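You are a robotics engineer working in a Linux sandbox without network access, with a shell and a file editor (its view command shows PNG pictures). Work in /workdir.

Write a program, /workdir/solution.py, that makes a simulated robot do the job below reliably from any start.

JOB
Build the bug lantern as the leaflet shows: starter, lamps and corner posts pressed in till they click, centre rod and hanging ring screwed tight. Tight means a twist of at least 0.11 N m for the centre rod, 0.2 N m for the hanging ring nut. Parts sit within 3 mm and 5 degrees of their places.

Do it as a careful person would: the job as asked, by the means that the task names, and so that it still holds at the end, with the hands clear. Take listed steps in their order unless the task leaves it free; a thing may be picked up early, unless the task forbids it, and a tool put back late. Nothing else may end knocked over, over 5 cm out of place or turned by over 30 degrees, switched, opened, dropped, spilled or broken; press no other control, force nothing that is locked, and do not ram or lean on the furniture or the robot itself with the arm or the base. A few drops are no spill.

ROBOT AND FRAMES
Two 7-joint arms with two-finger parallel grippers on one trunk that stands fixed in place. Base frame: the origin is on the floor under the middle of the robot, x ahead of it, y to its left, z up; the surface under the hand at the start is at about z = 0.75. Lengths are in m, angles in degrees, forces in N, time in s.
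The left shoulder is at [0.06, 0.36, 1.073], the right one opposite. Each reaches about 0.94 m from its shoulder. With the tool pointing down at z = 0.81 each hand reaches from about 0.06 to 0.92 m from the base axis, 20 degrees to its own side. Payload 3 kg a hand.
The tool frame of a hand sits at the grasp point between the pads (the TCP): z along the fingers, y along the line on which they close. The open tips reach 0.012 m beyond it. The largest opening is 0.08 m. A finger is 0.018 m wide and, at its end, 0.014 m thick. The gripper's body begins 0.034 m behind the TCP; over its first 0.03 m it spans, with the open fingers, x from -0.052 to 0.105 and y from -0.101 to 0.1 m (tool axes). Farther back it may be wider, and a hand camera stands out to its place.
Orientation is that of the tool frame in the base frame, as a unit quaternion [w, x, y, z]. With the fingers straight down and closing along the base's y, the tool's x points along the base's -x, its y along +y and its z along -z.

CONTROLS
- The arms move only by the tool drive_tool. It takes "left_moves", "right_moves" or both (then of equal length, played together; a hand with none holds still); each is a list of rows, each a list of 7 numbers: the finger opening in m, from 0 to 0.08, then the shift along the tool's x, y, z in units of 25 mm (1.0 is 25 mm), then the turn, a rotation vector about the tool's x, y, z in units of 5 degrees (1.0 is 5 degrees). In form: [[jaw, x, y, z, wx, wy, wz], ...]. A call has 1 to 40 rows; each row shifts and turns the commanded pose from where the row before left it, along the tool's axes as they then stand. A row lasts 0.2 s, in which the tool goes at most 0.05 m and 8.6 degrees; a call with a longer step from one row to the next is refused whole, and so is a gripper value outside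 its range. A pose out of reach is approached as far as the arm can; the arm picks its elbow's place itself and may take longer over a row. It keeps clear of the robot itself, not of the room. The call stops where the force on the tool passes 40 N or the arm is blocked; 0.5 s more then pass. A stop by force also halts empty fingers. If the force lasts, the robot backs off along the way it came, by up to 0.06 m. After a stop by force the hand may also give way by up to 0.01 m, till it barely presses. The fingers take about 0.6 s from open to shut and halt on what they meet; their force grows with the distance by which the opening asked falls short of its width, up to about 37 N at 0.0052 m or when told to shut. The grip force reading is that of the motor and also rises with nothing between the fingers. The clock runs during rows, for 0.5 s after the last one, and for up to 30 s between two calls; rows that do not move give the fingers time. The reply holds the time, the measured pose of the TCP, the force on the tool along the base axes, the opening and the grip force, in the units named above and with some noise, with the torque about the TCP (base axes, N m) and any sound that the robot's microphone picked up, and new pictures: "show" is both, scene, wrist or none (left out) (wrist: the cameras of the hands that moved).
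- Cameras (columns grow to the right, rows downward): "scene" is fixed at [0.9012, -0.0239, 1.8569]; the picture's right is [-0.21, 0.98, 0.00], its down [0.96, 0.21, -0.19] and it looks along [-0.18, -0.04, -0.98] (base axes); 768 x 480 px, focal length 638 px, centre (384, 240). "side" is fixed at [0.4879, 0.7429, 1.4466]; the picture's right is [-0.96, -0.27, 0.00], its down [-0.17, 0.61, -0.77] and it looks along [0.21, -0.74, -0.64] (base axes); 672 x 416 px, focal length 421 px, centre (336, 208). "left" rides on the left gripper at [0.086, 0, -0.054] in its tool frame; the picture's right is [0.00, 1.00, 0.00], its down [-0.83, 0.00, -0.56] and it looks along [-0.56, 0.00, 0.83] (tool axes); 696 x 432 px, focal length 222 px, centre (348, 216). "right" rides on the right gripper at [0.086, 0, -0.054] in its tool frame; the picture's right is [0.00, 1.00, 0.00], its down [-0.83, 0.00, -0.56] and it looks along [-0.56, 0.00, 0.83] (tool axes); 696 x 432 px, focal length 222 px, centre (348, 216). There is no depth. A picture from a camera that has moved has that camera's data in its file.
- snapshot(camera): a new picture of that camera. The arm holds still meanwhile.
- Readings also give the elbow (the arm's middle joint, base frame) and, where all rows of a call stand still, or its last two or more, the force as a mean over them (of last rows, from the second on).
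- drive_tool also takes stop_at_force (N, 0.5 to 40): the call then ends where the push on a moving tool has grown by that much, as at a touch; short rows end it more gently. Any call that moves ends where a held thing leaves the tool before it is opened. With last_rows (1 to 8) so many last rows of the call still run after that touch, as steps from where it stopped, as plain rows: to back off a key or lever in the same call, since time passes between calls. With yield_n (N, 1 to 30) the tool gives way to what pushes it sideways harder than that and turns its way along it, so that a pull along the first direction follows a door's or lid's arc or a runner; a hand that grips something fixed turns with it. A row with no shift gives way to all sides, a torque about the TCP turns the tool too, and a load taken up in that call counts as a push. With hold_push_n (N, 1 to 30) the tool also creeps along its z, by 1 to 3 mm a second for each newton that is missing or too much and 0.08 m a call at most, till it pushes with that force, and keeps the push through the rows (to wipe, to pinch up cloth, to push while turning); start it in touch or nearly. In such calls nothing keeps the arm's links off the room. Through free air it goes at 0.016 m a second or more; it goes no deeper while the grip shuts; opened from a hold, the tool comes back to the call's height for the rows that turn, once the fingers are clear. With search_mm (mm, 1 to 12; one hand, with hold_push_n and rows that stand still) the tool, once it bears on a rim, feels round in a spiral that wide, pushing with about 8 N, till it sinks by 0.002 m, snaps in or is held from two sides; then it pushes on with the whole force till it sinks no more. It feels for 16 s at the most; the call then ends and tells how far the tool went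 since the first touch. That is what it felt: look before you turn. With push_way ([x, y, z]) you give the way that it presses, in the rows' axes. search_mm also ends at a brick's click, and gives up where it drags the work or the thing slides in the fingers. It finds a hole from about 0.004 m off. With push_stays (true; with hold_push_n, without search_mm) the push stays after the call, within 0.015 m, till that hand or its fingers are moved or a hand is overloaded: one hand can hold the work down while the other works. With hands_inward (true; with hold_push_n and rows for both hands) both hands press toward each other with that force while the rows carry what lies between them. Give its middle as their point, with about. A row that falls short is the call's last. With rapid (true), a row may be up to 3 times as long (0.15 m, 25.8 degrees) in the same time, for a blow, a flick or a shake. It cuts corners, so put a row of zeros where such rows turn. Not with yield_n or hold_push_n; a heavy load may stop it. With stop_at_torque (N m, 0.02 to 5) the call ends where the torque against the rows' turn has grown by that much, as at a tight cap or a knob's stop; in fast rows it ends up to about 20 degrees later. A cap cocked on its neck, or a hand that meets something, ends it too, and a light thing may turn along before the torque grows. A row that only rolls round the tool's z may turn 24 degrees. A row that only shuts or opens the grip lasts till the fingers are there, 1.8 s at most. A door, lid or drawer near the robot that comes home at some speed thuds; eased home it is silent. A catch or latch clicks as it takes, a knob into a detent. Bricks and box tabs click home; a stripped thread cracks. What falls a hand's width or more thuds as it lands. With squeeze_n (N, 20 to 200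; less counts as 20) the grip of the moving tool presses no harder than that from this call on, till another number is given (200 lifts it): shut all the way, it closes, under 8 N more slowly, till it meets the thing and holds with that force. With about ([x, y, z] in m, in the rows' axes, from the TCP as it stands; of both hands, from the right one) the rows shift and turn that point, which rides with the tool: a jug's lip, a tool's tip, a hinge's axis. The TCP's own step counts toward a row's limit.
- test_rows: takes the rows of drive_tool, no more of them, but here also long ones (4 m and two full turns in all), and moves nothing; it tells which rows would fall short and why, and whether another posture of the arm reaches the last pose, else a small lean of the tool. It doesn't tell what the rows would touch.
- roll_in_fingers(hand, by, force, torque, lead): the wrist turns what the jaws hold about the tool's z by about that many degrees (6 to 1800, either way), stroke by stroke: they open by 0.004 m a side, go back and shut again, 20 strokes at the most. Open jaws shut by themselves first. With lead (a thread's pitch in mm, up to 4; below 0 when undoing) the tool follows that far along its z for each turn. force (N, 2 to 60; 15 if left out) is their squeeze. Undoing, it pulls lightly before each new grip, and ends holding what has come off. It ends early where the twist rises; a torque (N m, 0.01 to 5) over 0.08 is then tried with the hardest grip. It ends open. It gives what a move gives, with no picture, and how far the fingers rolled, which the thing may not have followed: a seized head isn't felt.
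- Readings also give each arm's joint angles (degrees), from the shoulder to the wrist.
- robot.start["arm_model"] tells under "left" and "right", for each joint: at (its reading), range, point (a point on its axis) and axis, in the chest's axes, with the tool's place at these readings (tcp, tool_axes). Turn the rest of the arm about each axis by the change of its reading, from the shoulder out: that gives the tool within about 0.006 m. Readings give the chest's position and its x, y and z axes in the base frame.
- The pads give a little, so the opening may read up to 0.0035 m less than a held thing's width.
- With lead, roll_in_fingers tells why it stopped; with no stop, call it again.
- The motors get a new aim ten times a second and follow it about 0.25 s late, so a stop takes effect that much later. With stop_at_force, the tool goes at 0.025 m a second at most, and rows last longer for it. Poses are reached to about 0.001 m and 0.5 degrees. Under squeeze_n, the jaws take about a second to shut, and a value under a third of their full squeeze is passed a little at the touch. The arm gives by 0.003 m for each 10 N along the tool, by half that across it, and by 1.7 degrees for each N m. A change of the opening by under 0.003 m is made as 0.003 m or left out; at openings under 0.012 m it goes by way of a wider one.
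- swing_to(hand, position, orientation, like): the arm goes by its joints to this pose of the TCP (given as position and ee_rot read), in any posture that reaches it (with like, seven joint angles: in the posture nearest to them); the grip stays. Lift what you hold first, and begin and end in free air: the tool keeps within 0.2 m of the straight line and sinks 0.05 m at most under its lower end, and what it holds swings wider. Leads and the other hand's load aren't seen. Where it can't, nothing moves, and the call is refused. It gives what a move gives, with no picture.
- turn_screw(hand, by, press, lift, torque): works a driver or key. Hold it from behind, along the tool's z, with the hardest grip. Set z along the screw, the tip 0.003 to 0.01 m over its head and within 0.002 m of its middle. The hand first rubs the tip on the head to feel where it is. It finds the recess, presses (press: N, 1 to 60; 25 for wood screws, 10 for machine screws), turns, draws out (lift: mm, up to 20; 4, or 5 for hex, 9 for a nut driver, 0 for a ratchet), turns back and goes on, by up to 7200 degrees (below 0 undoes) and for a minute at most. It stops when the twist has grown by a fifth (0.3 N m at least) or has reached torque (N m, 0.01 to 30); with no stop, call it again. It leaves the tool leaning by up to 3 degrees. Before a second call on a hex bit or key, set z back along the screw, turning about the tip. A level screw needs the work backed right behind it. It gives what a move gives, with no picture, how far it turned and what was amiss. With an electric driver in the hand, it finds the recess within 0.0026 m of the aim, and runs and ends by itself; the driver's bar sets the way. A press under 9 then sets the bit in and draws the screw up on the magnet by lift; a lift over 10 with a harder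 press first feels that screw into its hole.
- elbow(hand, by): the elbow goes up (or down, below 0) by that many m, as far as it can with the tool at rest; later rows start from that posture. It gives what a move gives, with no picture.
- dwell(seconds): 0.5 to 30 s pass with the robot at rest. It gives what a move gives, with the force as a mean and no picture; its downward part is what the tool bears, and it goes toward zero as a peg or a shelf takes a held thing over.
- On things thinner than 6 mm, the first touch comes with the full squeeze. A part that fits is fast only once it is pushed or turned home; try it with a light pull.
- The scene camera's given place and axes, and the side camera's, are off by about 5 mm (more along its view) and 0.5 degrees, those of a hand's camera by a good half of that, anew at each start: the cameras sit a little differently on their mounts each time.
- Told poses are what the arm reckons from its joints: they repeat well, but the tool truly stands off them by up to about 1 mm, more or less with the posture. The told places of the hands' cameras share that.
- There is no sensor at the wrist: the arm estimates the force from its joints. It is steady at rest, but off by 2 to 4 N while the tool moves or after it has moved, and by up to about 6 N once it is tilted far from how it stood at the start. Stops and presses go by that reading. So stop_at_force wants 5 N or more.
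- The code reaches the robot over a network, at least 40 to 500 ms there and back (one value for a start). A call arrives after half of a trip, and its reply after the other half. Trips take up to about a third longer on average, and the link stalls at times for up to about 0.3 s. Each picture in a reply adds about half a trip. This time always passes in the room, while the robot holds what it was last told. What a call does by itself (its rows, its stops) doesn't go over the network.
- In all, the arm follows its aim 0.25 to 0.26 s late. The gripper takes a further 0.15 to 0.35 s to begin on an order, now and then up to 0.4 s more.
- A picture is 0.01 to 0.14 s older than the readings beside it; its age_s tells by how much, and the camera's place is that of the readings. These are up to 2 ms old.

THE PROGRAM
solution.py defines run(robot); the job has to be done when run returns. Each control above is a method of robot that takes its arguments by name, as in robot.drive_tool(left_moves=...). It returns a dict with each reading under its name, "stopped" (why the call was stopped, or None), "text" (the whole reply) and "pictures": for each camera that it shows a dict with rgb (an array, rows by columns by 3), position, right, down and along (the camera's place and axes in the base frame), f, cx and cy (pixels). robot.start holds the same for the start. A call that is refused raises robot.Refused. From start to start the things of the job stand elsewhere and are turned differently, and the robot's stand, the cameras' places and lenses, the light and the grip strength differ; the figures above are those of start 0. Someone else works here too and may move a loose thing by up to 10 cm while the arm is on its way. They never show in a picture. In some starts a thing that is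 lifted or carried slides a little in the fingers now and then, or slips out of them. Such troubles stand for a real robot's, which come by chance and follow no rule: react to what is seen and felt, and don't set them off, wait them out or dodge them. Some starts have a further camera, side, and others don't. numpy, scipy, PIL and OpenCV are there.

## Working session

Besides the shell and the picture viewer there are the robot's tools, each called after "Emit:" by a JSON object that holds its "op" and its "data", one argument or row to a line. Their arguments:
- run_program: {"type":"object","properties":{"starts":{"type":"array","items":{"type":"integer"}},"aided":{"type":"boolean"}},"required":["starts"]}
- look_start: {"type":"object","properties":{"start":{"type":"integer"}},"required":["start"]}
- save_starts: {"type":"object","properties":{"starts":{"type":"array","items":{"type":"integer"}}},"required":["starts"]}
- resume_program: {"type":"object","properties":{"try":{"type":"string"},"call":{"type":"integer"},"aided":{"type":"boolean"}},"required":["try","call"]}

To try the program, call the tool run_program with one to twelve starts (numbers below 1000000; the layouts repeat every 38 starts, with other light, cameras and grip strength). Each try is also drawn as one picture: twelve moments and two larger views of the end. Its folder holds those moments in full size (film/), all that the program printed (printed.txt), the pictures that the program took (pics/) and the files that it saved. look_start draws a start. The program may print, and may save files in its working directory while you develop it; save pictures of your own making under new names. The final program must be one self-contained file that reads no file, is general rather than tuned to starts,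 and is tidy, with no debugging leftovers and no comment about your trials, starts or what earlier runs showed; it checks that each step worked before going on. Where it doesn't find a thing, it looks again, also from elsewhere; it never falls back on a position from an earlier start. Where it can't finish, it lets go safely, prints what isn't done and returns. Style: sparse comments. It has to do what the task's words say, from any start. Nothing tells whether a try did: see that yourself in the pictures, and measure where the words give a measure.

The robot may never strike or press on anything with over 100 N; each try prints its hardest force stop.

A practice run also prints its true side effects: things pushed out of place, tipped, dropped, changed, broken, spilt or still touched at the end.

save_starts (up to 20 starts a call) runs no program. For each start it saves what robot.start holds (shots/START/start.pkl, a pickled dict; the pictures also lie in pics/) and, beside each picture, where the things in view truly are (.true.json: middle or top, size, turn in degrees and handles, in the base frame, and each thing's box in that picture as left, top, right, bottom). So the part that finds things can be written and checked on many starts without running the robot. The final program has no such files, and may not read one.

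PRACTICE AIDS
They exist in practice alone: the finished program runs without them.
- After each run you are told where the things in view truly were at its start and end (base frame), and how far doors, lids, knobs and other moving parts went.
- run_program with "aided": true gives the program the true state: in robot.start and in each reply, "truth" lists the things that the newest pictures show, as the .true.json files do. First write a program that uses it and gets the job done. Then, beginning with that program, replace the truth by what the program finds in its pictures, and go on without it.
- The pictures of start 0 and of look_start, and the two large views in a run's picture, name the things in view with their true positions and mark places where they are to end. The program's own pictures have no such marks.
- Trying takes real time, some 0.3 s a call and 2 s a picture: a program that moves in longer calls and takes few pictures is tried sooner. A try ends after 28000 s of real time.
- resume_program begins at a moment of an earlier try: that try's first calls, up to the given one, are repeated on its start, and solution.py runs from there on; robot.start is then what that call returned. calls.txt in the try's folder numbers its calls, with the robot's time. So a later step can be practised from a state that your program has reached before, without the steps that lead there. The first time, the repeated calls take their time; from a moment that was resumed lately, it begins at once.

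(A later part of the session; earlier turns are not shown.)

```bash
cd /workdir; ls; wc src/*.py; cat src/a_geom.py src/b_shapes.py
```

```text
__pycache__
pics
runs
shots
solution.py
src
start0
tmp
  206   995  7734 src/a_geom.py
  185  1380  8930 src/b_shapes.py
  334  2503 18728 src/c_vision.py
  177   987  8409 src/d_hand.py
  342  2575 20050 src/e_plan.py
  501  2483 23339 src/f_job.py
  197   992  8671 src/z_dev.py
 1942 11915 95861 total
"""Builds the bug lantern in the leaflet's order. Lengths are in mm, angles in degrees."""
import contextlib
import functools
import itertools
from dataclasses import dataclass, replace

import cv2
import numpy as np
from scipy.optimize import least_squares
from scipy.spatial import ConvexHull, cKDTree
from scipy.spatial.transform import Rotation

X, Y, Z = np.eye(3)
TABLE = 750.0
RNG = np.random.default_rng(1)


# ---------------------------------------------------------------- geometry

def unit(v):
    return v / (np.linalg.norm(v, axis=-1, keepdims=True) + 1e-12)


def shift(*p):
    T = np.eye(4)
    T[:3, 3] = np.hstack(p)
    return T


def turn(axis, angle=1.0):
    T = np.eye(4)
    T[:3, :3] = Rotation.from_rotvec(np.multiply(axis, angle), degrees=True).as_matrix()
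    return T


def frame(p, x, y, z):
    T = shift(p)
    T[:3, :3] = np.column_stack([x, y, z])
    return T


def inv(T):
    return frame(-T[:3, :3].T @ T[:3, 3], *T[:3, :3])


def apply(T, points):
    return np.asarray(points, float) @ T[:3, :3].T + T[:3, 3]


def twist(d):
    return shift(d[:3]) @ turn(d[3:])


def untwist(T):
    return np.r_[T[:3, 3], Rotation.from_matrix(T[:3, :3]).as_rotvec(degrees=True)]


def apart(A, B):
    d = untwist(inv(A) @ B)
    return np.linalg.norm(d[:3]), np.linalg.norm(d[3:])


def above(T, height):
    return shift(0, 0, height) @ T


def spun(T, point, axis, angle):
    return shift(point) @ turn(axis, angle) @ shift(-np.asarray(point)) @ T


def angle_between(a, b):
    return np.degrees(np.arccos(np.clip(np.sum(a * b, -1), -1, 1)))


def yaw_of(T):
    return np.degrees(np.arctan2(T[1, 0], T[0, 0]))


def wrap(angle, period=360):
    return (angle + period / 2) % period - period / 2


def box(x0, x1, y0, y1, z0, z1):
    return np.array(list(itertools.product((x0, x1), (y0, y1), (z0, z1))), float)


def disc(r, z, sides=16):
    a = np.arange(sides) * 2 * np.pi / sides
    r = r * 2 / (1 + np.cos(np.pi / sides))
    return np.column_stack([r * np.cos(a), r * np.sin(a), np.full(sides, float(z))])


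def drum(r, z0, z1):
    return np.vstack([disc(r, z0), disc(r, z1)])


def rounded(w, d, r, z):
    a = np.radians([0, 30, 60, 90])
    arc = np.column_stack([w - r + r * np.cos(a), d - r + r * np.sin(a), np.full(4, float(z))])
    return np.vstack([arc, arc[::-1] * [-1, 1, 1], arc * [-1, -1, 1], arc[::-1] * [1, -1, 1]])


def oblong(w, d, z):
    return np.array([[w, d, z], [-w, d, z], [-w, -d, z], [w, -d, z]], float)


def walls(*outlines):
    """The convex pieces of a closed wall whose cross-section runs through the given outlines."""
    rings = np.array(outlines)
    return [np.vstack([rings[:, i - 1], rings[:, i]]) for i in range(rings.shape[1])]


def chamfered(wall, z0, z1):
    return (0, z0), (0, z1), (0.25 * wall, z1), (wall, z1 - wall), (wall, z0)


def socket(w, d, wall, z0, z1):
    return walls(*[oblong(w - inset, d - inset, z) for inset, z in chamfered(wall, z0, z1)])


def sleeve(r, wall, z0, z1):
    return walls(*[disc(r - inset, z, 12) for inset, z in chamfered(wall, z0, z1)])


def paint(colour, solids, T=np.eye(4)):
    return [(apply(T, s), colour) for s in solids]


GREEN, CREAM, BLACK, GREY, WOOD, VIOLET, BRASS, STEEL, RED, WHITE, PAD = range(11)
COLOURS = np.array([(40, 68, 40), (195, 175, 145), (32, 30, 30), (155, 140, 122), (160, 112, 68), (120, 88, 145),
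                    (185, 125, 35), (135, 122, 105), (160, 35, 30), (175, 165, 150), (55, 48, 48)], float)


class Shape:
    """A union of coloured convex solids, with points sampled along its edges and over its skin."""

    def __init__(self, solids, pitch=2.0):
        self.solids, self.pitch = solids, pitch
        planes, edges, skin = [], [], []
        for points, _ in solids:
            hull = ConvexHull(points)
            faces = np.unique(np.round(hull.equations, 3) + 0.0, axis=0)
            planes.append(faces)
            for i, corners in enumerate(hull.simplices):
                for k, j in enumerate(hull.neighbors[i]):
                    n1, n2 = hull.equations[i, :3], hull.equations[j, :3]
                    if j > i and n1 @ n2 < 0.995:
                        a, b = points[np.delete(corners, k)]
                        n = max(1, round(np.linalg.norm(b - a) / pitch))
                        along = a + np.outer((np.arange(n) + 0.5) / n, b - a)
                        edges.append(np.hstack([along, np.tile(np.r_[unit(b - a), n1, n2], (n, 1))]))
            low, high = points.min(0), points.max(0)
            lattice = np.stack(np.meshgrid(*[np.linspace(a, b, int((b - a) / 7) + 2) for a, b in zip(low, high)]), -1)
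            lattice = lattice.reshape(-1, 3)
            height = lattice @ faces[:, :3].T + faces[:, 3]
            lattice -= height.max(1, keepdims=True) * faces[height.argmax(1), :3]
            on = (abs(height.max(1)) < 4) & ((lattice @ faces[:, :3].T + faces[:, 3]).max(1) < 0.2)
            skin += [points, lattice[on]]
        most = max(map(len, planes))
        self.planes = np.array([np.resize(p, (most, 4)) for p in planes], np.float32)
        self.colours = np.array([c for _, c in solids])
        self.low = np.array([p.min(0) for p, _ in solids], np.float32)
        self.high = np.array([p.max(0) for p, _ in solids], np.float32)
        edges = np.vstack(edges)
        self.edges = edges[RNG.permutation(len(edges))].reshape(-1, 4, 3)
        skin = np.vstack(skin + [edges[:, :3]])
        self.skin = skin[np.unique(np.round(skin / 4), axis=0, return_index=True)[1]]
        self.middle = (self.low.min(0) + self.high.max(0)).astype(float) / 2
        self.radius = np.linalg.norm(self.skin - self.middle, axis=1).max()

    def cast(self, origin, rays):
        """For the rays that hit: their indices, distances, colours and the normals there."""
        origin, rays = origin.astype(np.float32), rays.astype(np.float32)
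        to = self.middle - origin
        near = np.flatnonzero((rays @ to) ** 2 > to @ to - self.radius ** 2 - 1)
        slope = 1 / (rays[near] + 1e-9)
        enter, leave = np.zeros((1, 1), np.float32), np.full((1, 1), 1e5, np.float32)
        for k in range(3):
            a, b = (np.outer(slope[:, k], bound[:, k] - origin[k]) for bound in (self.low, self.high))
            enter, leave = np.maximum(enter, np.minimum(a, b)), np.minimum(leave, np.maximum(a, b))
        r, s = np.nonzero(enter <= leave)
        r = near[r]
        rate = np.einsum('nkj,nj->nk', self.planes[s, :, :3], rays[r]) + 1e-9
        t = -(self.planes[:, :, :3] @ origin + self.planes[:, :, 3])[s] / rate
        face = np.where(rate < 0, t, -1e9).argmax(1)
        enter = t[np.arange(len(r)), face]
        hit = np.flatnonzero((enter < np.where(rate > 0, t, 1e9).min(1)) & (enter > 0))
        hit = hit[np.argsort(enter[hit])]
        hit = hit[np.unique(r[hit], return_index=True)[1]]
        return r[hit], enter[hit], self.colours[s[hit]], self.planes[s[hit], face[hit], :3]


def joined(bodies):
    return Shape([(apply(T, s), c) for shape, T in bodies for s, c in shape.solids], bodies[0][0].pitch)


def cast(origin, rays, bodies):
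    """Distance, colour, normal and body index of what each ray meets first; bodies are (shape, pose) pairs."""
    depth = np.where(rays[:, 2] < -0.05, (TABLE - 0.5 - origin[2]) / np.minimum(rays[:, 2], -0.05), 1e4)
    colour, normal, owner = np.full(len(rays), WOOD), np.tile(Z, (len(rays), 1)), np.full(len(rays), -1)
    for k, (shape, T) in enumerate(bodies):
        i, t, c, n = shape.cast(apply(inv(T), origin), rays @ T[:3, :3])
        first = (t < depth[i]) | (owner[i] < 0)
        i = i[first]
        depth[i], colour[i], normal[i], owner[i] = t[first], c[first], n[first] @ T[:3, :3].T, k
    return depth, colour, normal, owner


# ---------------------------------------------------------------- the hand and the kit

def finger_shape():
    def slab(x, *section):
        return np.array([(s * x, y, z) for y, z in section for s in (-1, 1)])

    body = [slab(8.75, (9.55, 10), (14.5, 10), (14.6, -5.5), (9.55, -5.5)),
            slab(9.4, (8.1, -5.5), (15.3, -5.5), (26.2, -21.8), (17.1, -21.8)),
            slab(9.4, (12.5, -24), (26.2, -21.8), (26.2, -34), (11, -34))]
    return paint(PAD, [slab(8.75, (0, 10), (9.55, 10), (9.55, -5.2), (0, -5.2))]) + paint(WHITE, body)


def finger_pair(gap):
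    """Both fingers, with only those edges that stand out clearly in the hand's own camera."""
    shape = Shape([((s + [0, gap / 2, 0]) * [1, side, 1], c) for s, c in finger_shape() for side in (1, -1)], 1.0)
    y, z, lengthwise = abs(shape.edges[:, 0, 1]) - gap / 2, shape.edges[:, 0, 2], abs(shape.edges[:, 1, 1]) < 0.9
    shape.edges = shape.edges[(y > 2.5) & ((z > -19) | ((y > 20) & (z > -30) & lengthwise))]
    return shape


FINGERS = [Shape([(s * [1, side, 1], c) for s, c in finger_shape()], 3.0) for side in (1, -1)]
HAND_BOXES = [(-20, 20, -103, 103, -48, -34), (-26, 26, -104, 104, -104, -48), (-53, -26, -17, 17, -82, -44),
              (74, 114, -15, 15, -84, -46), (26, 56, -8, 8, -100, -76), (56, 80, -8, 8, -90, -66),
              (-45, 45, -45, 45, -260, -94), (-75, -20, -80, -20, -150, -104)]
FINGER_BOXES = [(-9, 9, 0, 14.6, -5.5, 11), (-9.5, 9.5, 8, 20.5, -14, -5.5), (-9.5, 9.5, 11, 26.2, -34, -14)]
LINK = 62.0
PALM = Shape(paint(WHITE, [box(-15, 15, -100, 100, -60, -34)]), 20.0)
BODY = Shape(paint(WHITE, [box(*b) for b in HAND_BOXES]), 6.0)


def finger_bodies(tool, gap):
    return [(FINGERS[0], tool @ shift(0, gap / 2, 0)), (FINGERS[1], tool @ shift(0, -gap / 2, 0))]


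FLOOR = 30.0
QUARTERS = [turn(Z, a) for a in (0, 90, 180, 270)]
HALVES = QUARTERS[::2]
ROUND = [turn(Z, a) for a in range(0, 360, 30)]


def base_solids():
    slab = [rounded(78.5, 78.5, 1, 0), rounded(81.5, 81.5, 4, 3), rounded(81.5, 81.5, 4, 28.5),
            rounded(80, 80, 2.5, FLOOR)]
    solids = paint(GREEN, [np.vstack(slab)])
    for T in QUARTERS:
        solids += paint(GREEN, socket(13.3, 13.3, 3, FLOOR, 44), T @ shift(66, 66, 0))
        solids += paint(GREEN, [box(62.2, 70, -52.7, 52.7, FLOOR, 43.7)], T)
    for T in HALVES:
        solids += paint(BLACK, socket(48.5, 5, 3, FLOOR, 42), T @ shift(0, 28.5, 0))
        solids += paint(CREAM, socket(12.5, 19.5, 3.1, FLOOR, 43), T @ shift(34, 0, 0))
    return solids + paint(CREAM, sleeve(13.4, 2.8, FLOOR, 41), shift(0, -48, 0)) + paint(STEEL, [drum(3.1, FLOOR, 41)])


def tray_solids():
    rim = walls(rounded(125.5, 165.5, 13, 0), rounded(125.5, 165.5, 13, 11.5), rounded(123.5, 163.5, 11, 11.5),
                rounded(123.5, 163.5, 11, 0))
    return paint(GREY, [np.vstack([rounded(123.5, 163.5, 11, 0), rounded(123.5, 163.5, 11, 4)])] + rim)


def plate_solids(colour, w, h, bars, bar):
    rails = [box(-w, w, -1.5, 1.5, 0, 13.5), box(-w, w, -1.5, 1.5, h - 13.5, h)]
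    rails += [box(x, x + 8, -1.5, 1.5, 13.5, h - 13.5) for x in (-w, w - 8)]
    places = np.linspace(8 - w, w - 8, bars + 2)[1:-1]
    return paint(colour, rails + [box(x - bar, x + bar, -1.2, 1.2, 13.5, h - 13.5) for x in places])


def lamp_solids():
    tube = np.vstack([disc(6.25, 24, 12), disc(6.25, 99, 12), disc(4.7, 103, 12), disc(2, 105, 12)])
    return paint(CREAM, [box(-8.8, 8.8, -16, 16, 0, 24)]) + paint(VIOLET, [tube + [0, 7.2, 0], tube - [0, 7.2, 0]])


def ring_solids():
    hoop = walls(*[disc(13.6 + 2.2 * np.cos(a), 2.2 * np.sin(a), 14) for a in np.arange(10) * np.pi / 5])
    return paint(BRASS, [drum(12, 0, 16.5)]) + paint(BRASS, hoop, shift(0, 0, 31) @ turn(Y, 90))


def roof_solids():
    boss = walls(disc(13.8, 17), disc(13.8, 36), disc(3.6, 36), disc(3.6, 17))
    return paint(GREEN, [np.vstack([oblong(84, 84, 0), oblong(84, 84, 8.3), oblong(12, 12, 22)])] + boss)


RACK_SLOTS = {'wire grid': [shift(-42, y, 4) for y in (-126, -76)],
              'corner post': [shift(85, y, 4) for y in (-120, -40, 40, 120)],
              'guard panel': [shift(-42, y, 4) for y in (-22, 28, 78, 128)]}
ROD_SLOT = shift(95, -45, 4)


def rack_solids():
    sizes = {'wire grid': (48, 4.6), 'corner post': (13.2, 13.2), 'guard panel': (63, 4.6)}
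    return tray_solids() + [s for name, slots in RACK_SLOTS.items() for T in slots
                            for s in paint(GREY, socket(*sizes[name], 2.6, 0, 16), T)]


def holder_solids():
    lamps = [s for x in (30, 90) for s in paint(GREY, socket(12, 19.5, 3, 4, 12), shift(x, -110, 0))]
    return tray_solids() + lamps + paint(GREY, sleeve(11, 3, 0, 21), ROD_SLOT)


BASE = Shape(base_solids())
RACK = Shape(rack_solids(), 4.0)
TRAY = Shape(holder_solids(), 3.0)
LEAFLET = Shape(paint(CREAM, [box(0, 2, -210, 210, 0, 297)], turn(Y, 29)), 4.0)
ROD = Shape(paint(STEEL, [drum(7, 0, 89), drum(9.2, 89, 114.5), drum(2.5, 114.5, 160)]))
STARTER = Shape(paint(CREAM, [drum(10.4, 0, 20.3), drum(10.4, 27.3, 34)]) + paint(RED, [drum(10.4, 20.3, 27.3)]), 1.0)
LAMP = Shape(lamp_solids(), 1.5)
GRID = Shape(plate_solids(STEEL, 45, 100, 0, 0), 1.5)
POST = Shape(paint(BLACK, [box(-5.1, 5.1, -5.1, 5.1, 0, 120)] + [apply(T, box(2.6, 10, 2.6, 10, 0, 120)) for T in QUARTERS]))
PANEL = Shape(plate_solids(GREEN, 60, 104, 8, 1.5))
ROOF = Shape(roof_solids())
RING = Shape(ring_solids(), 1.0)


def resting(shape, *turns):
    """The poses in which the shape rests on the origin after each of these turns."""
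    poses = [T @ shift(-shape.middle) for T in turns]
    return [shift(0, 0, -apply(T, shape.skin)[:, 2].min()) @ T for T in poses]


@dataclass(eq=False)
class Spot:
    """A place to grip a part: its x and z, the width there and the ways the jaws may lie round the part's axis.
    It is amid if the part runs on evenly to both sides."""
    x: float
    z: float
    width: float
    spins: list
    cost: float = 0.0
    amid: bool = False


@dataclass(eq=False)
class Kind:
    """turns leave it looking the same; seats are in the base's frame; depth is how far it goes in and lean how far
    the hand may lean while fitting it; from a tilt of `rights` it drops back on its foot; quality is the share of
    its edges that a clear picture shows; swivel is how far it may be turned on the table."""
    name: str
    shape: Shape
    turns: list
    rests: list
    spots: list = ()
    seats: list = ()
    depth: float = 0.0
    fastening: str = 'loose'
    lean: float = 40.0
    rights: float = 0.0
    quality: float = 0.6
    swivel: float = 180.0


UP, FLAT, ON_EDGE = np.eye(4), turn(Y, 90), turn(X, 90)
FLIP = shift(0, 0, 120) @ turn(X, 180)
CROSSWISE, LENGTHWISE = QUARTERS[1::2], [turn(X, 90), turn(X, -90)]
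KINDS = {k.name: k for k in [
    Kind('base', BASE, [UP], [UP], [Spot(x, 45, 67, HALVES) for x in (28, -28)]),
    Kind('rack', RACK, [UP], [UP], swivel=30),
    Kind('tray', TRAY, [UP], [UP], swivel=30),
    Kind('leaflet', LEAFLET, [UP], [UP], swivel=30),
    Kind('centre rod', ROD, ROUND, resting(ROD, UP, turn(Y, 88.6)),
         [Spot(0, 134, 5, ROUND), Spot(0, 102, 18.4, ROUND, 2), Spot(0, 70, 14, ROUND, 1, True)],
         [shift(0, 0, 36)], 5, 'screw', 64),
    Kind('starter', STARTER, ROUND, resting(STARTER, UP, FLAT),
         [Spot(0, 27, 20.8, ROUND), Spot(0, 31, 20.8, ROUND, 0.7), Spot(0, 17, 34, LENGTHWISE, 4)],
         [shift(0, -48, FLOOR)], 11, 'press', 40, 16),
    Kind('lamp', LAMP, HALVES, resting(LAMP, UP, turn(Y, 92), turn(X, 91.6)),
         [Spot(0, 12, 32, HALVES), Spot(0, 12, 17.6, CROSSWISE, 0.3)]
         + [Spot(0, z, 27, HALVES, 0, 50 < z < 80) for z in (42, 61, 76, 91)]
         + [Spot(0, z, 12.5, CROSSWISE, 0.3, z == 61) for z in (61, 88)],
         [T @ shift(34, 0, FLOOR) for T in HALVES], 13, 'press'),
    Kind('wire grid', GRID, HALVES, resting(GRID, UP, ON_EDGE),
         [Spot(x, z, 3, HALVES, abs(x) / 40 + (z - 96) / 6)
          for x in (0, 8, -8, 16, -16, 24, -24, 34, -34, 42, -42) for z in (96, 101)],
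         [T @ shift(0, 28.5, FLOOR) for T in HALVES], 12, lean=55),
    Kind('corner post', POST, QUARTERS + [T @ FLIP for T in QUARTERS], resting(POST, UP, FLAT),
         [Spot(0, z, 20, QUARTERS) for z in (104, 16)] + [Spot(0, 60, 20, QUARTERS, 1, True)],
         [T @ shift(66, 66, FLOOR) for T in QUARTERS], 15, 'press'),
    Kind('guard panel', PANEL, HALVES, resting(PANEL, UP, ON_EDGE),
         [Spot(x, 100, 3, HALVES, abs(x) / 40) for x in (0, 18, -18, 28, -28, 37, -37)],
         [T @ shift(0, 66, 44) for T in QUARTERS], 106, lean=55),
    Kind('roof', ROOF, QUARTERS, [UP], [Spot(0, 36, 27.6, ROUND)], [shift(0, 0, 144)], 46, quality=0.75),
    Kind('hanging ring', RING, HALVES, resting(RING, UP, *[FLAT @ turn(Z, a) for a in (0, 35, 90, -35)]),
         [Spot(0, 45, 4.4, CROSSWISE), Spot(0, 11, 24, ROUND), Spot(0, 23.4, 46.8, LENGTHWISE, 4)],
         [shift(0, 0, 186) @ T for T in ROUND[:6]], 4, 'screw', 25, 23),
]}
```

```bash
cd /workdir; cat src/c_vision.py
```

```text
# ---------------------------------------------------------------- vision

MOUNT = frame([86.3, 0, -54.1], Y, unit(np.array([-0.8267, 0, -0.5627])), unit(np.array([-0.5627, 0, 0.8267])))
CREDIT, GOOD, SURE = 0.55, 0.78, 0.95

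# Brightness, redness and blueness of each material against the table's wood (logarithms), with their spreads.
TINTS = {GREEN: (-0.6, -0.62, 0.12, 0.4, 0.12, 0.17), BLACK: (-1.2, -0.22, 0.33, 0.3, 0.1, 0.15),
         GREY: (0.1, -0.19, 0.29, 0.33, 0.06, 0.1), WOOD: (0.0, -0.01, 0.03, 0.35, 0.06, 0.11),
         VIOLET: (0.0, -0.08, 0.82, 0.35, 0.09, 0.17), BRASS: (-0.1, 0.0, -0.6, 0.45, 0.12, 0.24),
         RED: (-0.6, 0.5, 0.22, 0.4, 0.2, 0.18)}
TINT_OF = np.array([list(TINTS).index({CREAM: GREY, STEEL: GREY, WHITE: GREY, PAD: BLACK}.get(c, c)) for c in range(11)])


class Camera:
    def __init__(self):
        self.mount, self.wood = MOUNT, None


class View:
    """One picture. For a hand's camera it also knows the tool's pose and how far the fingers stood apart."""

    def __init__(self, picture, source, gap=None):
        self.source, self.gap, self.f = source, gap, picture['f']
        self.centre = np.array([picture['cx'], picture['cy']]) - 0.5
        self.image = cv2.GaussianBlur(picture['rgb'].astype(np.float32), (0, 0), 0.6)
        self.size = np.array(self.image.shape[1::-1])
        axes = Rotation.from_matrix(np.column_stack([picture[k] for k in ('right', 'down', 'along')])).as_matrix()
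        self.tool = frame(1000 * np.array(picture['position']), *axes.T) @ inv(MOUNT)
        self.blockers = [] if gap is None else [(PALM, self.tool)] + finger_bodies(self.tool, gap)
        if source.wood is None:
            pixels = self.project(np.column_stack([RNG.uniform([600, -500], [900, 500], (4000, 2)), np.full(4000, TABLE)]))
            colours = np.log(sample(self.image, pixels[self.shows(pixels)][None])[0] + 8)
            order = np.argsort(colours[:, 2] - colours[:, 0])
            source.wood = np.median(colours[order[:len(order) // 3]], axis=0)

    @property
    def camera(self):
        return self.tool @ self.source.mount

    def tints(self):
        """For each pixel, how likely it shows each material, in per cent."""
        r, g, b = np.moveaxis(np.log(self.image + 8) - self.source.wood, 2, 0).astype(np.float32)
        traits = (r + g + b) / 3, r - g, b - g
        odds = np.array([(1 + sum(((traits[k] - t[k]) / t[k + 3]) ** 2 for k in range(3)) / 6) ** -4.5 for t in TINTS.values()])
        return (100 * odds / (odds.sum(0) + 1e-3)).astype(np.uint8)

    def open_area(self, bodies):
        """For each pixel, whether it sees down to the table or a tray past the hands and these bodies."""
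        pixels = np.stack(np.meshgrid(*[np.arange(1.5, n, 4) for n in self.size]), -1)
        rays = self.rays(pixels.reshape(-1, 2))
        depth, _, _, owner = cast(self.camera[:3, 3], rays, self.blockers + bodies)
        free = (owner < 0) | (self.camera[2, 3] + depth * rays[:, 2] < TABLE + 12)
        return cv2.resize(cv2.erode(free.reshape(pixels.shape[:2]).astype(np.float32), np.ones((2, 2))), tuple(self.size))

    def project(self, points):
        p = apply(inv(self.camera), points)
        return self.centre + self.f * p[..., :2] / np.maximum(p[..., 2:], 1.0)

    def rays(self, pixels):
        return unit(np.insert((pixels - self.centre) / self.f, 2, 1.0, axis=-1)) @ self.camera[:3, :3].T

    def shows(self, pixels, margin=2):
        return ((pixels > margin) & (pixels < self.size - 1 - margin)).all(-1)


def sample(image, pixels, mode=cv2.INTER_LINEAR):
    p = pixels.astype(np.float32)
    return cv2.remap(image, p[..., 0], p[..., 1], mode, borderMode=cv2.BORDER_REPLICATE)


def across(view, points, tangents):
    pixels = view.project(points)
    step = view.project(points + 0.5 * tangents) - pixels
    return pixels, unit(step)[:, ::-1] * [1, -1], 2 * np.linalg.norm(step, axis=1)


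def outline(view, shape, T, others, most=450):
    """The shape's edge points that should show in the view, with the colour step across each and a weight."""
    origin = view.camera[:3, 3]
    edges = shape.edges
    sight = edges[:, 0] - apply(inv(T), origin)
    front = np.einsum('nkj,nj->nk', edges[:, 2:], sight) < 0
    sharp = np.einsum('nj,nj->n', edges[:, 2], edges[:, 3]) < 0.75
    edges = edges[(front[:, 0] != front[:, 1]) | (sharp & front[:, 0])]
    points = apply(T, edges[:, 0])
    pixels, normals, scale = across(view, points, edges[:, 1] @ T[:3, :3].T)
    keep = np.flatnonzero(view.shows(pixels) & (RNG.random(len(edges)) < 1.2 * scale))[:4 * most]
    edges, points, pixels, normals = edges[keep], points[keep], pixels[keep], normals[keep]
    probes = np.vstack([pixels, pixels - 0.9 * normals, pixels + 0.9 * normals])
    found = cast(origin, view.rays(probes), [(shape, T)] + others)
    depth, colour, normal, owner = (a.reshape(3, len(edges), *a.shape[1:]) for a in found)
    distance = np.linalg.norm(points - origin, axis=1)
    seen = (depth[0] > distance - 1.2) & ((owner[1] == 0) | (owner[2] == 0))
    seen &= ~((owner[1:] != 0) & (depth[1:] < distance - 4)).any(0)
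    step, mean = COLOURS[colour[2]] - COLOURS[colour[1]], COLOURS[colour[2]] + COLOURS[colour[1]]
    level = np.linalg.norm(mean, axis=1, keepdims=True)
    brighter = (step * mean).sum(1, keepdims=True) / level ** 2
    step = np.where(abs(brighter) > 0.25, step, step - brighter * mean)
    vague = (colour[1:] == STEEL).any(0) | ((colour[1:] == WHITE).any(0) & (abs(brighter[:, 0]) < 0.25))
    signed = (np.linalg.norm(step, axis=1) > 0.06 * level[:, 0]) & ~vague
    step = unit(step) * np.where(abs(brighter) > 0.25, 1.0, 1.8) * signed[:, None]
    crease = (normal[1] * normal[2]).sum(1) < 0.8
    weight = np.where(signed, 1.0, np.where(colour[1] != colour[2], 0.7, 0.3 * crease)) * seen
    keep = np.flatnonzero(weight)[:most]
    return edges[keep, :2], step[keep], weight[keep]


def peaks(view, pixels, normals, steps, reach):
    """Offsets and strengths of the clearest edges on a line across each pixel."""
    offsets = np.arange(-2 * reach - 3, 2 * reach + 4) / 2
    profile = sample(view.image, pixels[:, None] + offsets[:, None] * normals[:, None], cv2.INTER_CUBIC)
    change = profile[:, 2:] - profile[:, :-2]
    signed = np.einsum('nmc,nc->nm', change, steps)
    slope = np.where(steps.any(1)[:, None], signed, np.linalg.norm(change, axis=2))
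    a, b, c = slope[:, :-2], slope[:, 1:-1], slope[:, 2:]
    top = (b > a) & (b >= c) & (b > 0)
    place = offsets[2:-2] + top * 0.25 * (a - c) / np.minimum(a - 2 * b + c, -1e-6)
    relative = top * b / (np.linalg.norm(profile[:, 2:-2], axis=2) + 30)
    strength = relative ** 2 / (relative ** 2 + 0.035 ** 2)
    strength *= (0.55 + 0.45 * relative / (relative.max(1, keepdims=True) + 1e-6))
    best = np.argsort(-strength, axis=1)[:, :2 + reach // 2]
    return np.take_along_axis(place, best, 1), np.take_along_axis(strength, best, 1)


def nearest(moves, places, strengths, blur):
    error = places - moves[..., None]
    match = strengths * np.exp(-0.5 * (error / blur) ** 2)
    k = match.argmax(-1)[..., None]
    return np.take_along_axis(error, k, -1)[..., 0], np.take_along_axis(match, k, -1)[..., 0]


def fit(shape, T, views, others, sigma, about=None, blocked=True):
    """Moves the shape onto the edges in the views. sigma says how far off it may be along and round the axes
    of the frame `about`. Returns the pose, the share of its edges that were found and the information matrix."""
    about = T @ shift(shape.middle) if about is None else about
    sigma = np.asarray(sigma, float)
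    start, d, quality, information = inv(about) @ T, np.zeros(6), 0.0, np.zeros((6, 6))
    lines = None
    for stage in range(3):
        F = about @ twist(d * sigma)
        T = F @ start
        if stage < 2:
            lines = [(v, *outline(v, shape, T, others + (v.blockers if blocked else []), 600 // (len(views) + 1)))
                     for v in views]
            lines = [line for line in lines if len(line[1]) > 5]
        if not lines:
            return T, 0.0, information
        rows = []
        for view, edges, steps, weight in lines:
            points = apply(T, edges[:, 0])
            pixels, normals, _ = across(view, points, edges[:, 1] @ T[:3, :3].T)
            moved = [points + 0.1 * a for a in about[:3, :3].T]
            moved += [points + np.radians(0.1) * np.cross(a, points - F[:3, 3]) for a in about[:3, :3].T]
            rows.append((view, pixels, normals, steps, 10 * ((view.project(np.array(moved)) - pixels) * normals).sum(2).T))
        raw = np.vstack([r[4] for r in rows])
        J, weight = raw * sigma, np.concatenate([line[3] for line in lines])
        spread = np.percentile(np.linalg.norm(J, axis=1), 85)
        reach = int(np.clip(2.5 * spread, 3, 24)) if stage == 0 else 3
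        places, strengths = (np.vstack(a) for a in zip(*[peaks(*r[:4], reach) for r in rows]))
        weight = weight / weight.sum()
        tries, blurs = np.zeros((1, 6)), [1.2, 0.9, 0.7, 0.7, 0.7]
        if stage == 0:
            blur = np.clip(spread / 4, 1.0, 2.5)
            grid = np.arange(-reach, reach + 0.1, 0.5)
            table = nearest(np.tile(grid[:, None], len(J)), places, strengths, blur)[1]
            tries = RNG.normal(size=(2500, 6)) * RNG.uniform(0.4, 1.3, (2500, 1)) * (sigma > 0)
            cells = np.clip(np.rint(2 * (tries @ J.T + reach)), 0, len(grid) - 1).astype(int)
            score = table[cells, np.arange(len(J))] @ weight - 0.004 * (tries ** 2).sum(1)
            tries = np.vstack([np.zeros(6), tries[np.argsort(-score)[:15]]])
            blurs = np.geomspace(blur, 0.8, 7)
        for blur in blurs:
            error, match = nearest(tries @ J.T, places, strengths, blur)
            w = 250 * match * weight
            H = np.einsum('kn,ni,nj->kij', w, J, J, optimize=True) + np.eye(6)
            tries = tries + np.linalg.solve(H, ((w * error) @ J - tries - d)[..., None])[..., 0]
        match = nearest(tries @ J.T, places, strengths, 0.8)[1]
        k = np.argmax(match @ weight - 0.004 * ((tries + d) ** 2).sum(1))
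        d, quality = d + tries[k], match[k] @ weight
        information = raw.T @ (raw * (250 * match[k] * weight)[:, None])
    return about @ twist(d * sigma) @ start, quality, information


def colour_match(shape, T, views, others):
    """How well the pictures' colours agree with the shape where it should show."""
    points = apply(T, shape.skin[RNG.integers(len(shape.skin), size=300)] * 0.9 + 0.1 * shape.middle)
    tints, odds = [], []
    for view in views:
        pixels = view.project(points)
        pixels = pixels[view.shows(pixels)]
        _, colour, _, owner = cast(view.camera[:3, 3], view.rays(pixels), [(shape, T)] + others + view.blockers)
        column, row = np.rint(pixels[owner == 0]).astype(int).T
        tints += list(TINT_OF[colour[owner == 0]])
        odds += list(view.tints[TINT_OF[colour[owner == 0]], row, column] / 100)
    tints, odds = np.array(tints), np.array(odds)
    return np.average(odds, weights=np.bincount(tints)[tints] ** -0.5) if len(odds) > 15 else 0.0


def marks(shape, T):
    """Points in the shape with their tints, and points round it, as rows of x, y, z, tint and weight."""
    low, high = apply(T, shape.skin).min(0), apply(T, shape.skin).max(0)
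    aims = apply(T, shape.skin[RNG.integers(len(shape.skin), size=900)] * 0.93 + 0.07 * shape.middle)
    eye = (low + high) / 2 + [-170, 0, 300]
    rays = unit(aims - eye)
    depth, colour, _, owner = cast(eye, rays, [(shape, T)])
    points, tints = (eye + rays * depth[:, None])[owner == 0], TINT_OF[colour[owner == 0]]
    share = np.bincount(tints)[tints] ** -0.8 * np.where(tints == TINT_OF[GREY], 0.25, 1)
    pick = RNG.choice(len(points), 48, p=share / share.sum())
    rows = np.column_stack([points[pick, :2], 5 * np.rint(points[pick, 2] / 5), tints[pick], np.full(48, 1 / 48)])
    flat = apply(T, shape.skin)[:, :2]
    rim = cv2.convexHull(flat.astype(np.float32))[:, 0].astype(float)
    rim = np.vstack([rim, rim[:1]])
    length = np.r_[0, np.cumsum(np.linalg.norm(np.diff(rim, axis=0), axis=1))]
    rim = np.column_stack([np.interp(np.linspace(0, length[-1], 24, endpoint=False), length, c) for c in rim.T])
    rim += 9 * unit(np.roll(rim, -1, 0) - np.roll(rim, 1, 0))[:, ::-1] * [1, -1]
    main = np.bincount(tints[pick]).argmax()
    return np.vstack([rows, np.column_stack([rim, np.full((24, 3), [10, main, -0.9 / 24])])])


def seeds(kind, views, region, others):
    """The poses on the table within the region (x0, x1, y0, y1) whose colours suit the kind best."""
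    cell, pad = 2.5, int(kind.shape.radius / 2.5) + 8
    xs, ys = (np.arange(a - pad * cell, b + pad * cell, cell) for a, b in (region[:2], region[2:]))
    size = len(xs) - 2 * pad, len(ys) - 2 * pad
    marked = [marks(kind.shape, rest) for rest in kind.rests]
    wanted, areas = np.unique(np.vstack(marked)[:, 2:4], axis=0), [view.open_area(others) for view in views]
    charts, found = {}, []
    for z in np.unique(wanted[:, 0]):
        tints = wanted[wanted[:, 0] == z, 1].astype(int)
        level, odds, weight = np.stack(np.broadcast_arrays(xs[:, None], ys, TABLE + 2 + z), -1), 0.02, 0.15
        for view, area in zip(views, areas):
            pixels = view.project(level)
            seen = view.shows(pixels) * sample(area, pixels)
            odds, weight = odds + seen / 100 * [sample(view.tints[tint], pixels) for tint in tints], weight + seen
        charts.update({(z, tint): cv2.GaussianBlur(chart / weight, (0, 0), 0.8) for tint, chart in zip(tints, odds)})
    for rest, rows in zip(kind.rests, marked):
        for yaw in np.arange(-kind.swivel, kind.swivel, 90 / int(kind.shape.radius / 10 + 3)):
            score = np.zeros(size, np.float32)
            cells = np.rint(apply(turn(Z, yaw), rows[:, :3])[:, :2] / cell).astype(int) + pad
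            for (i, j), (_, _, z, tint, share) in zip(cells, rows):
                score += share * charts[z, tint][i:i + size[0], j:j + size[1]]
            tops = np.argwhere(score == cv2.dilate(score, np.ones((9, 9))))
            tops = tops[np.argsort(-score[tuple(tops.T)])[:4]]
            found += [(score[i, j], shift(xs[i + pad], ys[j + pad], TABLE + 2) @ turn(Z, yaw) @ rest) for i, j in tops]
    found.sort(key=lambda f: -f[0])
    return [T for score, T in found if score > 0.5 * found[0][0]]


def alike(kind, A, B, distance, angle):
    if np.linalg.norm(apply(A, kind.shape.middle) - apply(B, kind.shape.middle)) > distance:
        return False
    return max(np.trace((A @ S)[:3, :3].T @ B[:3, :3]) for S in kind.turns) > 1 + 2 * np.cos(np.radians(angle))


def clearest(views, shape, T, others, count=3):
    """The views that show most of the shape."""
    points = apply(T, shape.skin[RNG.integers(len(shape.skin), size=60)] * 0.9 + 0.1 * shape.middle)

    def merit(view):
        pixels = view.project(points)
        depth, _, _, owner = cast(view.camera[:3, 3], view.rays(pixels), [(shape, T)] + others + view.blockers)
        return ((owner == 0) * view.shows(pixels) / depth).sum()

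    return views if len(views) <= count else sorted(views, key=merit)[-count:]


def settle(kind, T, views, others, side, height=0.3, tilt=0.1):
    """Fits a resting thing that may be so far off sideways, in height and in tilt. Returns its pose and credit."""
    shape = kind.shape
    about, views = shift(apply(T, shape.middle)), clearest(views, shape, T, others)
    T, quality, _ = fit(shape, T, views, others, [side, side, height, tilt, tilt, 60 * side / shape.radius], about)
    return T, quality / kind.quality * min(1.0, 0.25 + colour_match(shape, T, views, others))


def track(kind, T, views, others, sides=(1.5, 4, 9)):
    """Fits a resting thing near its pose, casting wider until it shows clearly."""
    best = T, 0.0
    for side in sides:
        found = settle(kind, T, views, others, side)
        if side > 2:
            found = settle(kind, found[0], views, others, 1.2)
        best = found if found[1] > best[1] + 0.04 else best
        if best[1] > SURE:
            break
    return best


def search(kind, views, region, others, taken=()):
    """The likeliest pose of a thing of this kind in the region, away from the poses already taken."""
    tried, best, radius = [], (None, 0.0), kind.shape.radius
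    spacing = 8 + np.ptp(kind.shape.skin[:, :2], axis=0).min() / 2
    for T in seeds(kind, views, region, others):
        nearby = [S for S in tried if alike(kind, T, S, radius, 180)]
        if (len(nearby) > 5 or any(alike(kind, T, S, 8 + radius / 20, 20) for S in nearby)
                or any(alike(kind, T, S, spacing, 180) for S in taken)):
            continue
        tried.append(T)
        T, _ = settle(kind, T, views, others, 3 + radius / 35, 1.5, 60 / radius)
        T, credit = settle(kind, T, views, others, 1.8, 1, 60 / radius)
        if credit > best[1] and not any(alike(kind, T, S, spacing, 180) for S in taken):
            best = T, credit
        if len(tried) >= (4 if best[1] > SURE + 0.15 else 8 if best[1] > GOOD else 20):
            break
    return best


def calibrate(views, base=None):
    """Finds how a hand's camera sits on its mount, from the fingers and, if it is known, the base in its pictures."""
    source, terms = views[0].source, []

    def term(view, T, information, about, doubt):
        spread = np.linalg.inv(information + 1e-3 * np.eye(6)) + np.diag(np.square(doubt))
        return view.tool, inv(view.camera) @ about, inv(T) @ about, np.linalg.cholesky(np.linalg.inv(spread)).T

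    def misses(d):
        mount, moved = MOUNT @ twist(d[:6]), twist(np.r_[d[6:9], 0, 0, d[9]])
        rows = [W @ untwist(inv(tool @ mount @ seen) @ (base @ moved if on_base else tool) @ local)
                for on_base, (tool, seen, local, W) in terms]
        return np.concatenate(rows + [d[:6] / [3, 3, 3, 0.3, 0.3, 0.3], d[6:] / [9, 9, 0.7, 9]])

    for view in views:
        pair, T = finger_pair(view.gap), view.tool
        for sigma in ([3, 3, 3, 0.1, 0.1, 0.1], [1, 1, 1, 0.2, 0.2, 0.2]):
            T, quality, information = fit(pair, T, [view], [], sigma, view.tool, blocked=False)
        if quality > 0.6:
            terms.append((False, term(view, T, information, T, [0.9, 0.3, 1.0, 0.08, 0.5, 0.08])))
        if base is not None:
            about = base @ shift(0, 0, 35)
            T, quality, information = fit(BASE, base, [view], [], [2, 2, 1, 0.25, 0.25, 0.7], about)
            if quality > 0.35:
                terms.append((True, term(view, T, information, T @ shift(0, 0, 35), [0.5, 0.5, 0.5, 0.1, 0.1, 0.1])))
    source.mount = MOUNT @ twist(least_squares(misses, np.zeros(10), loss='soft_l1').x[:6])
```

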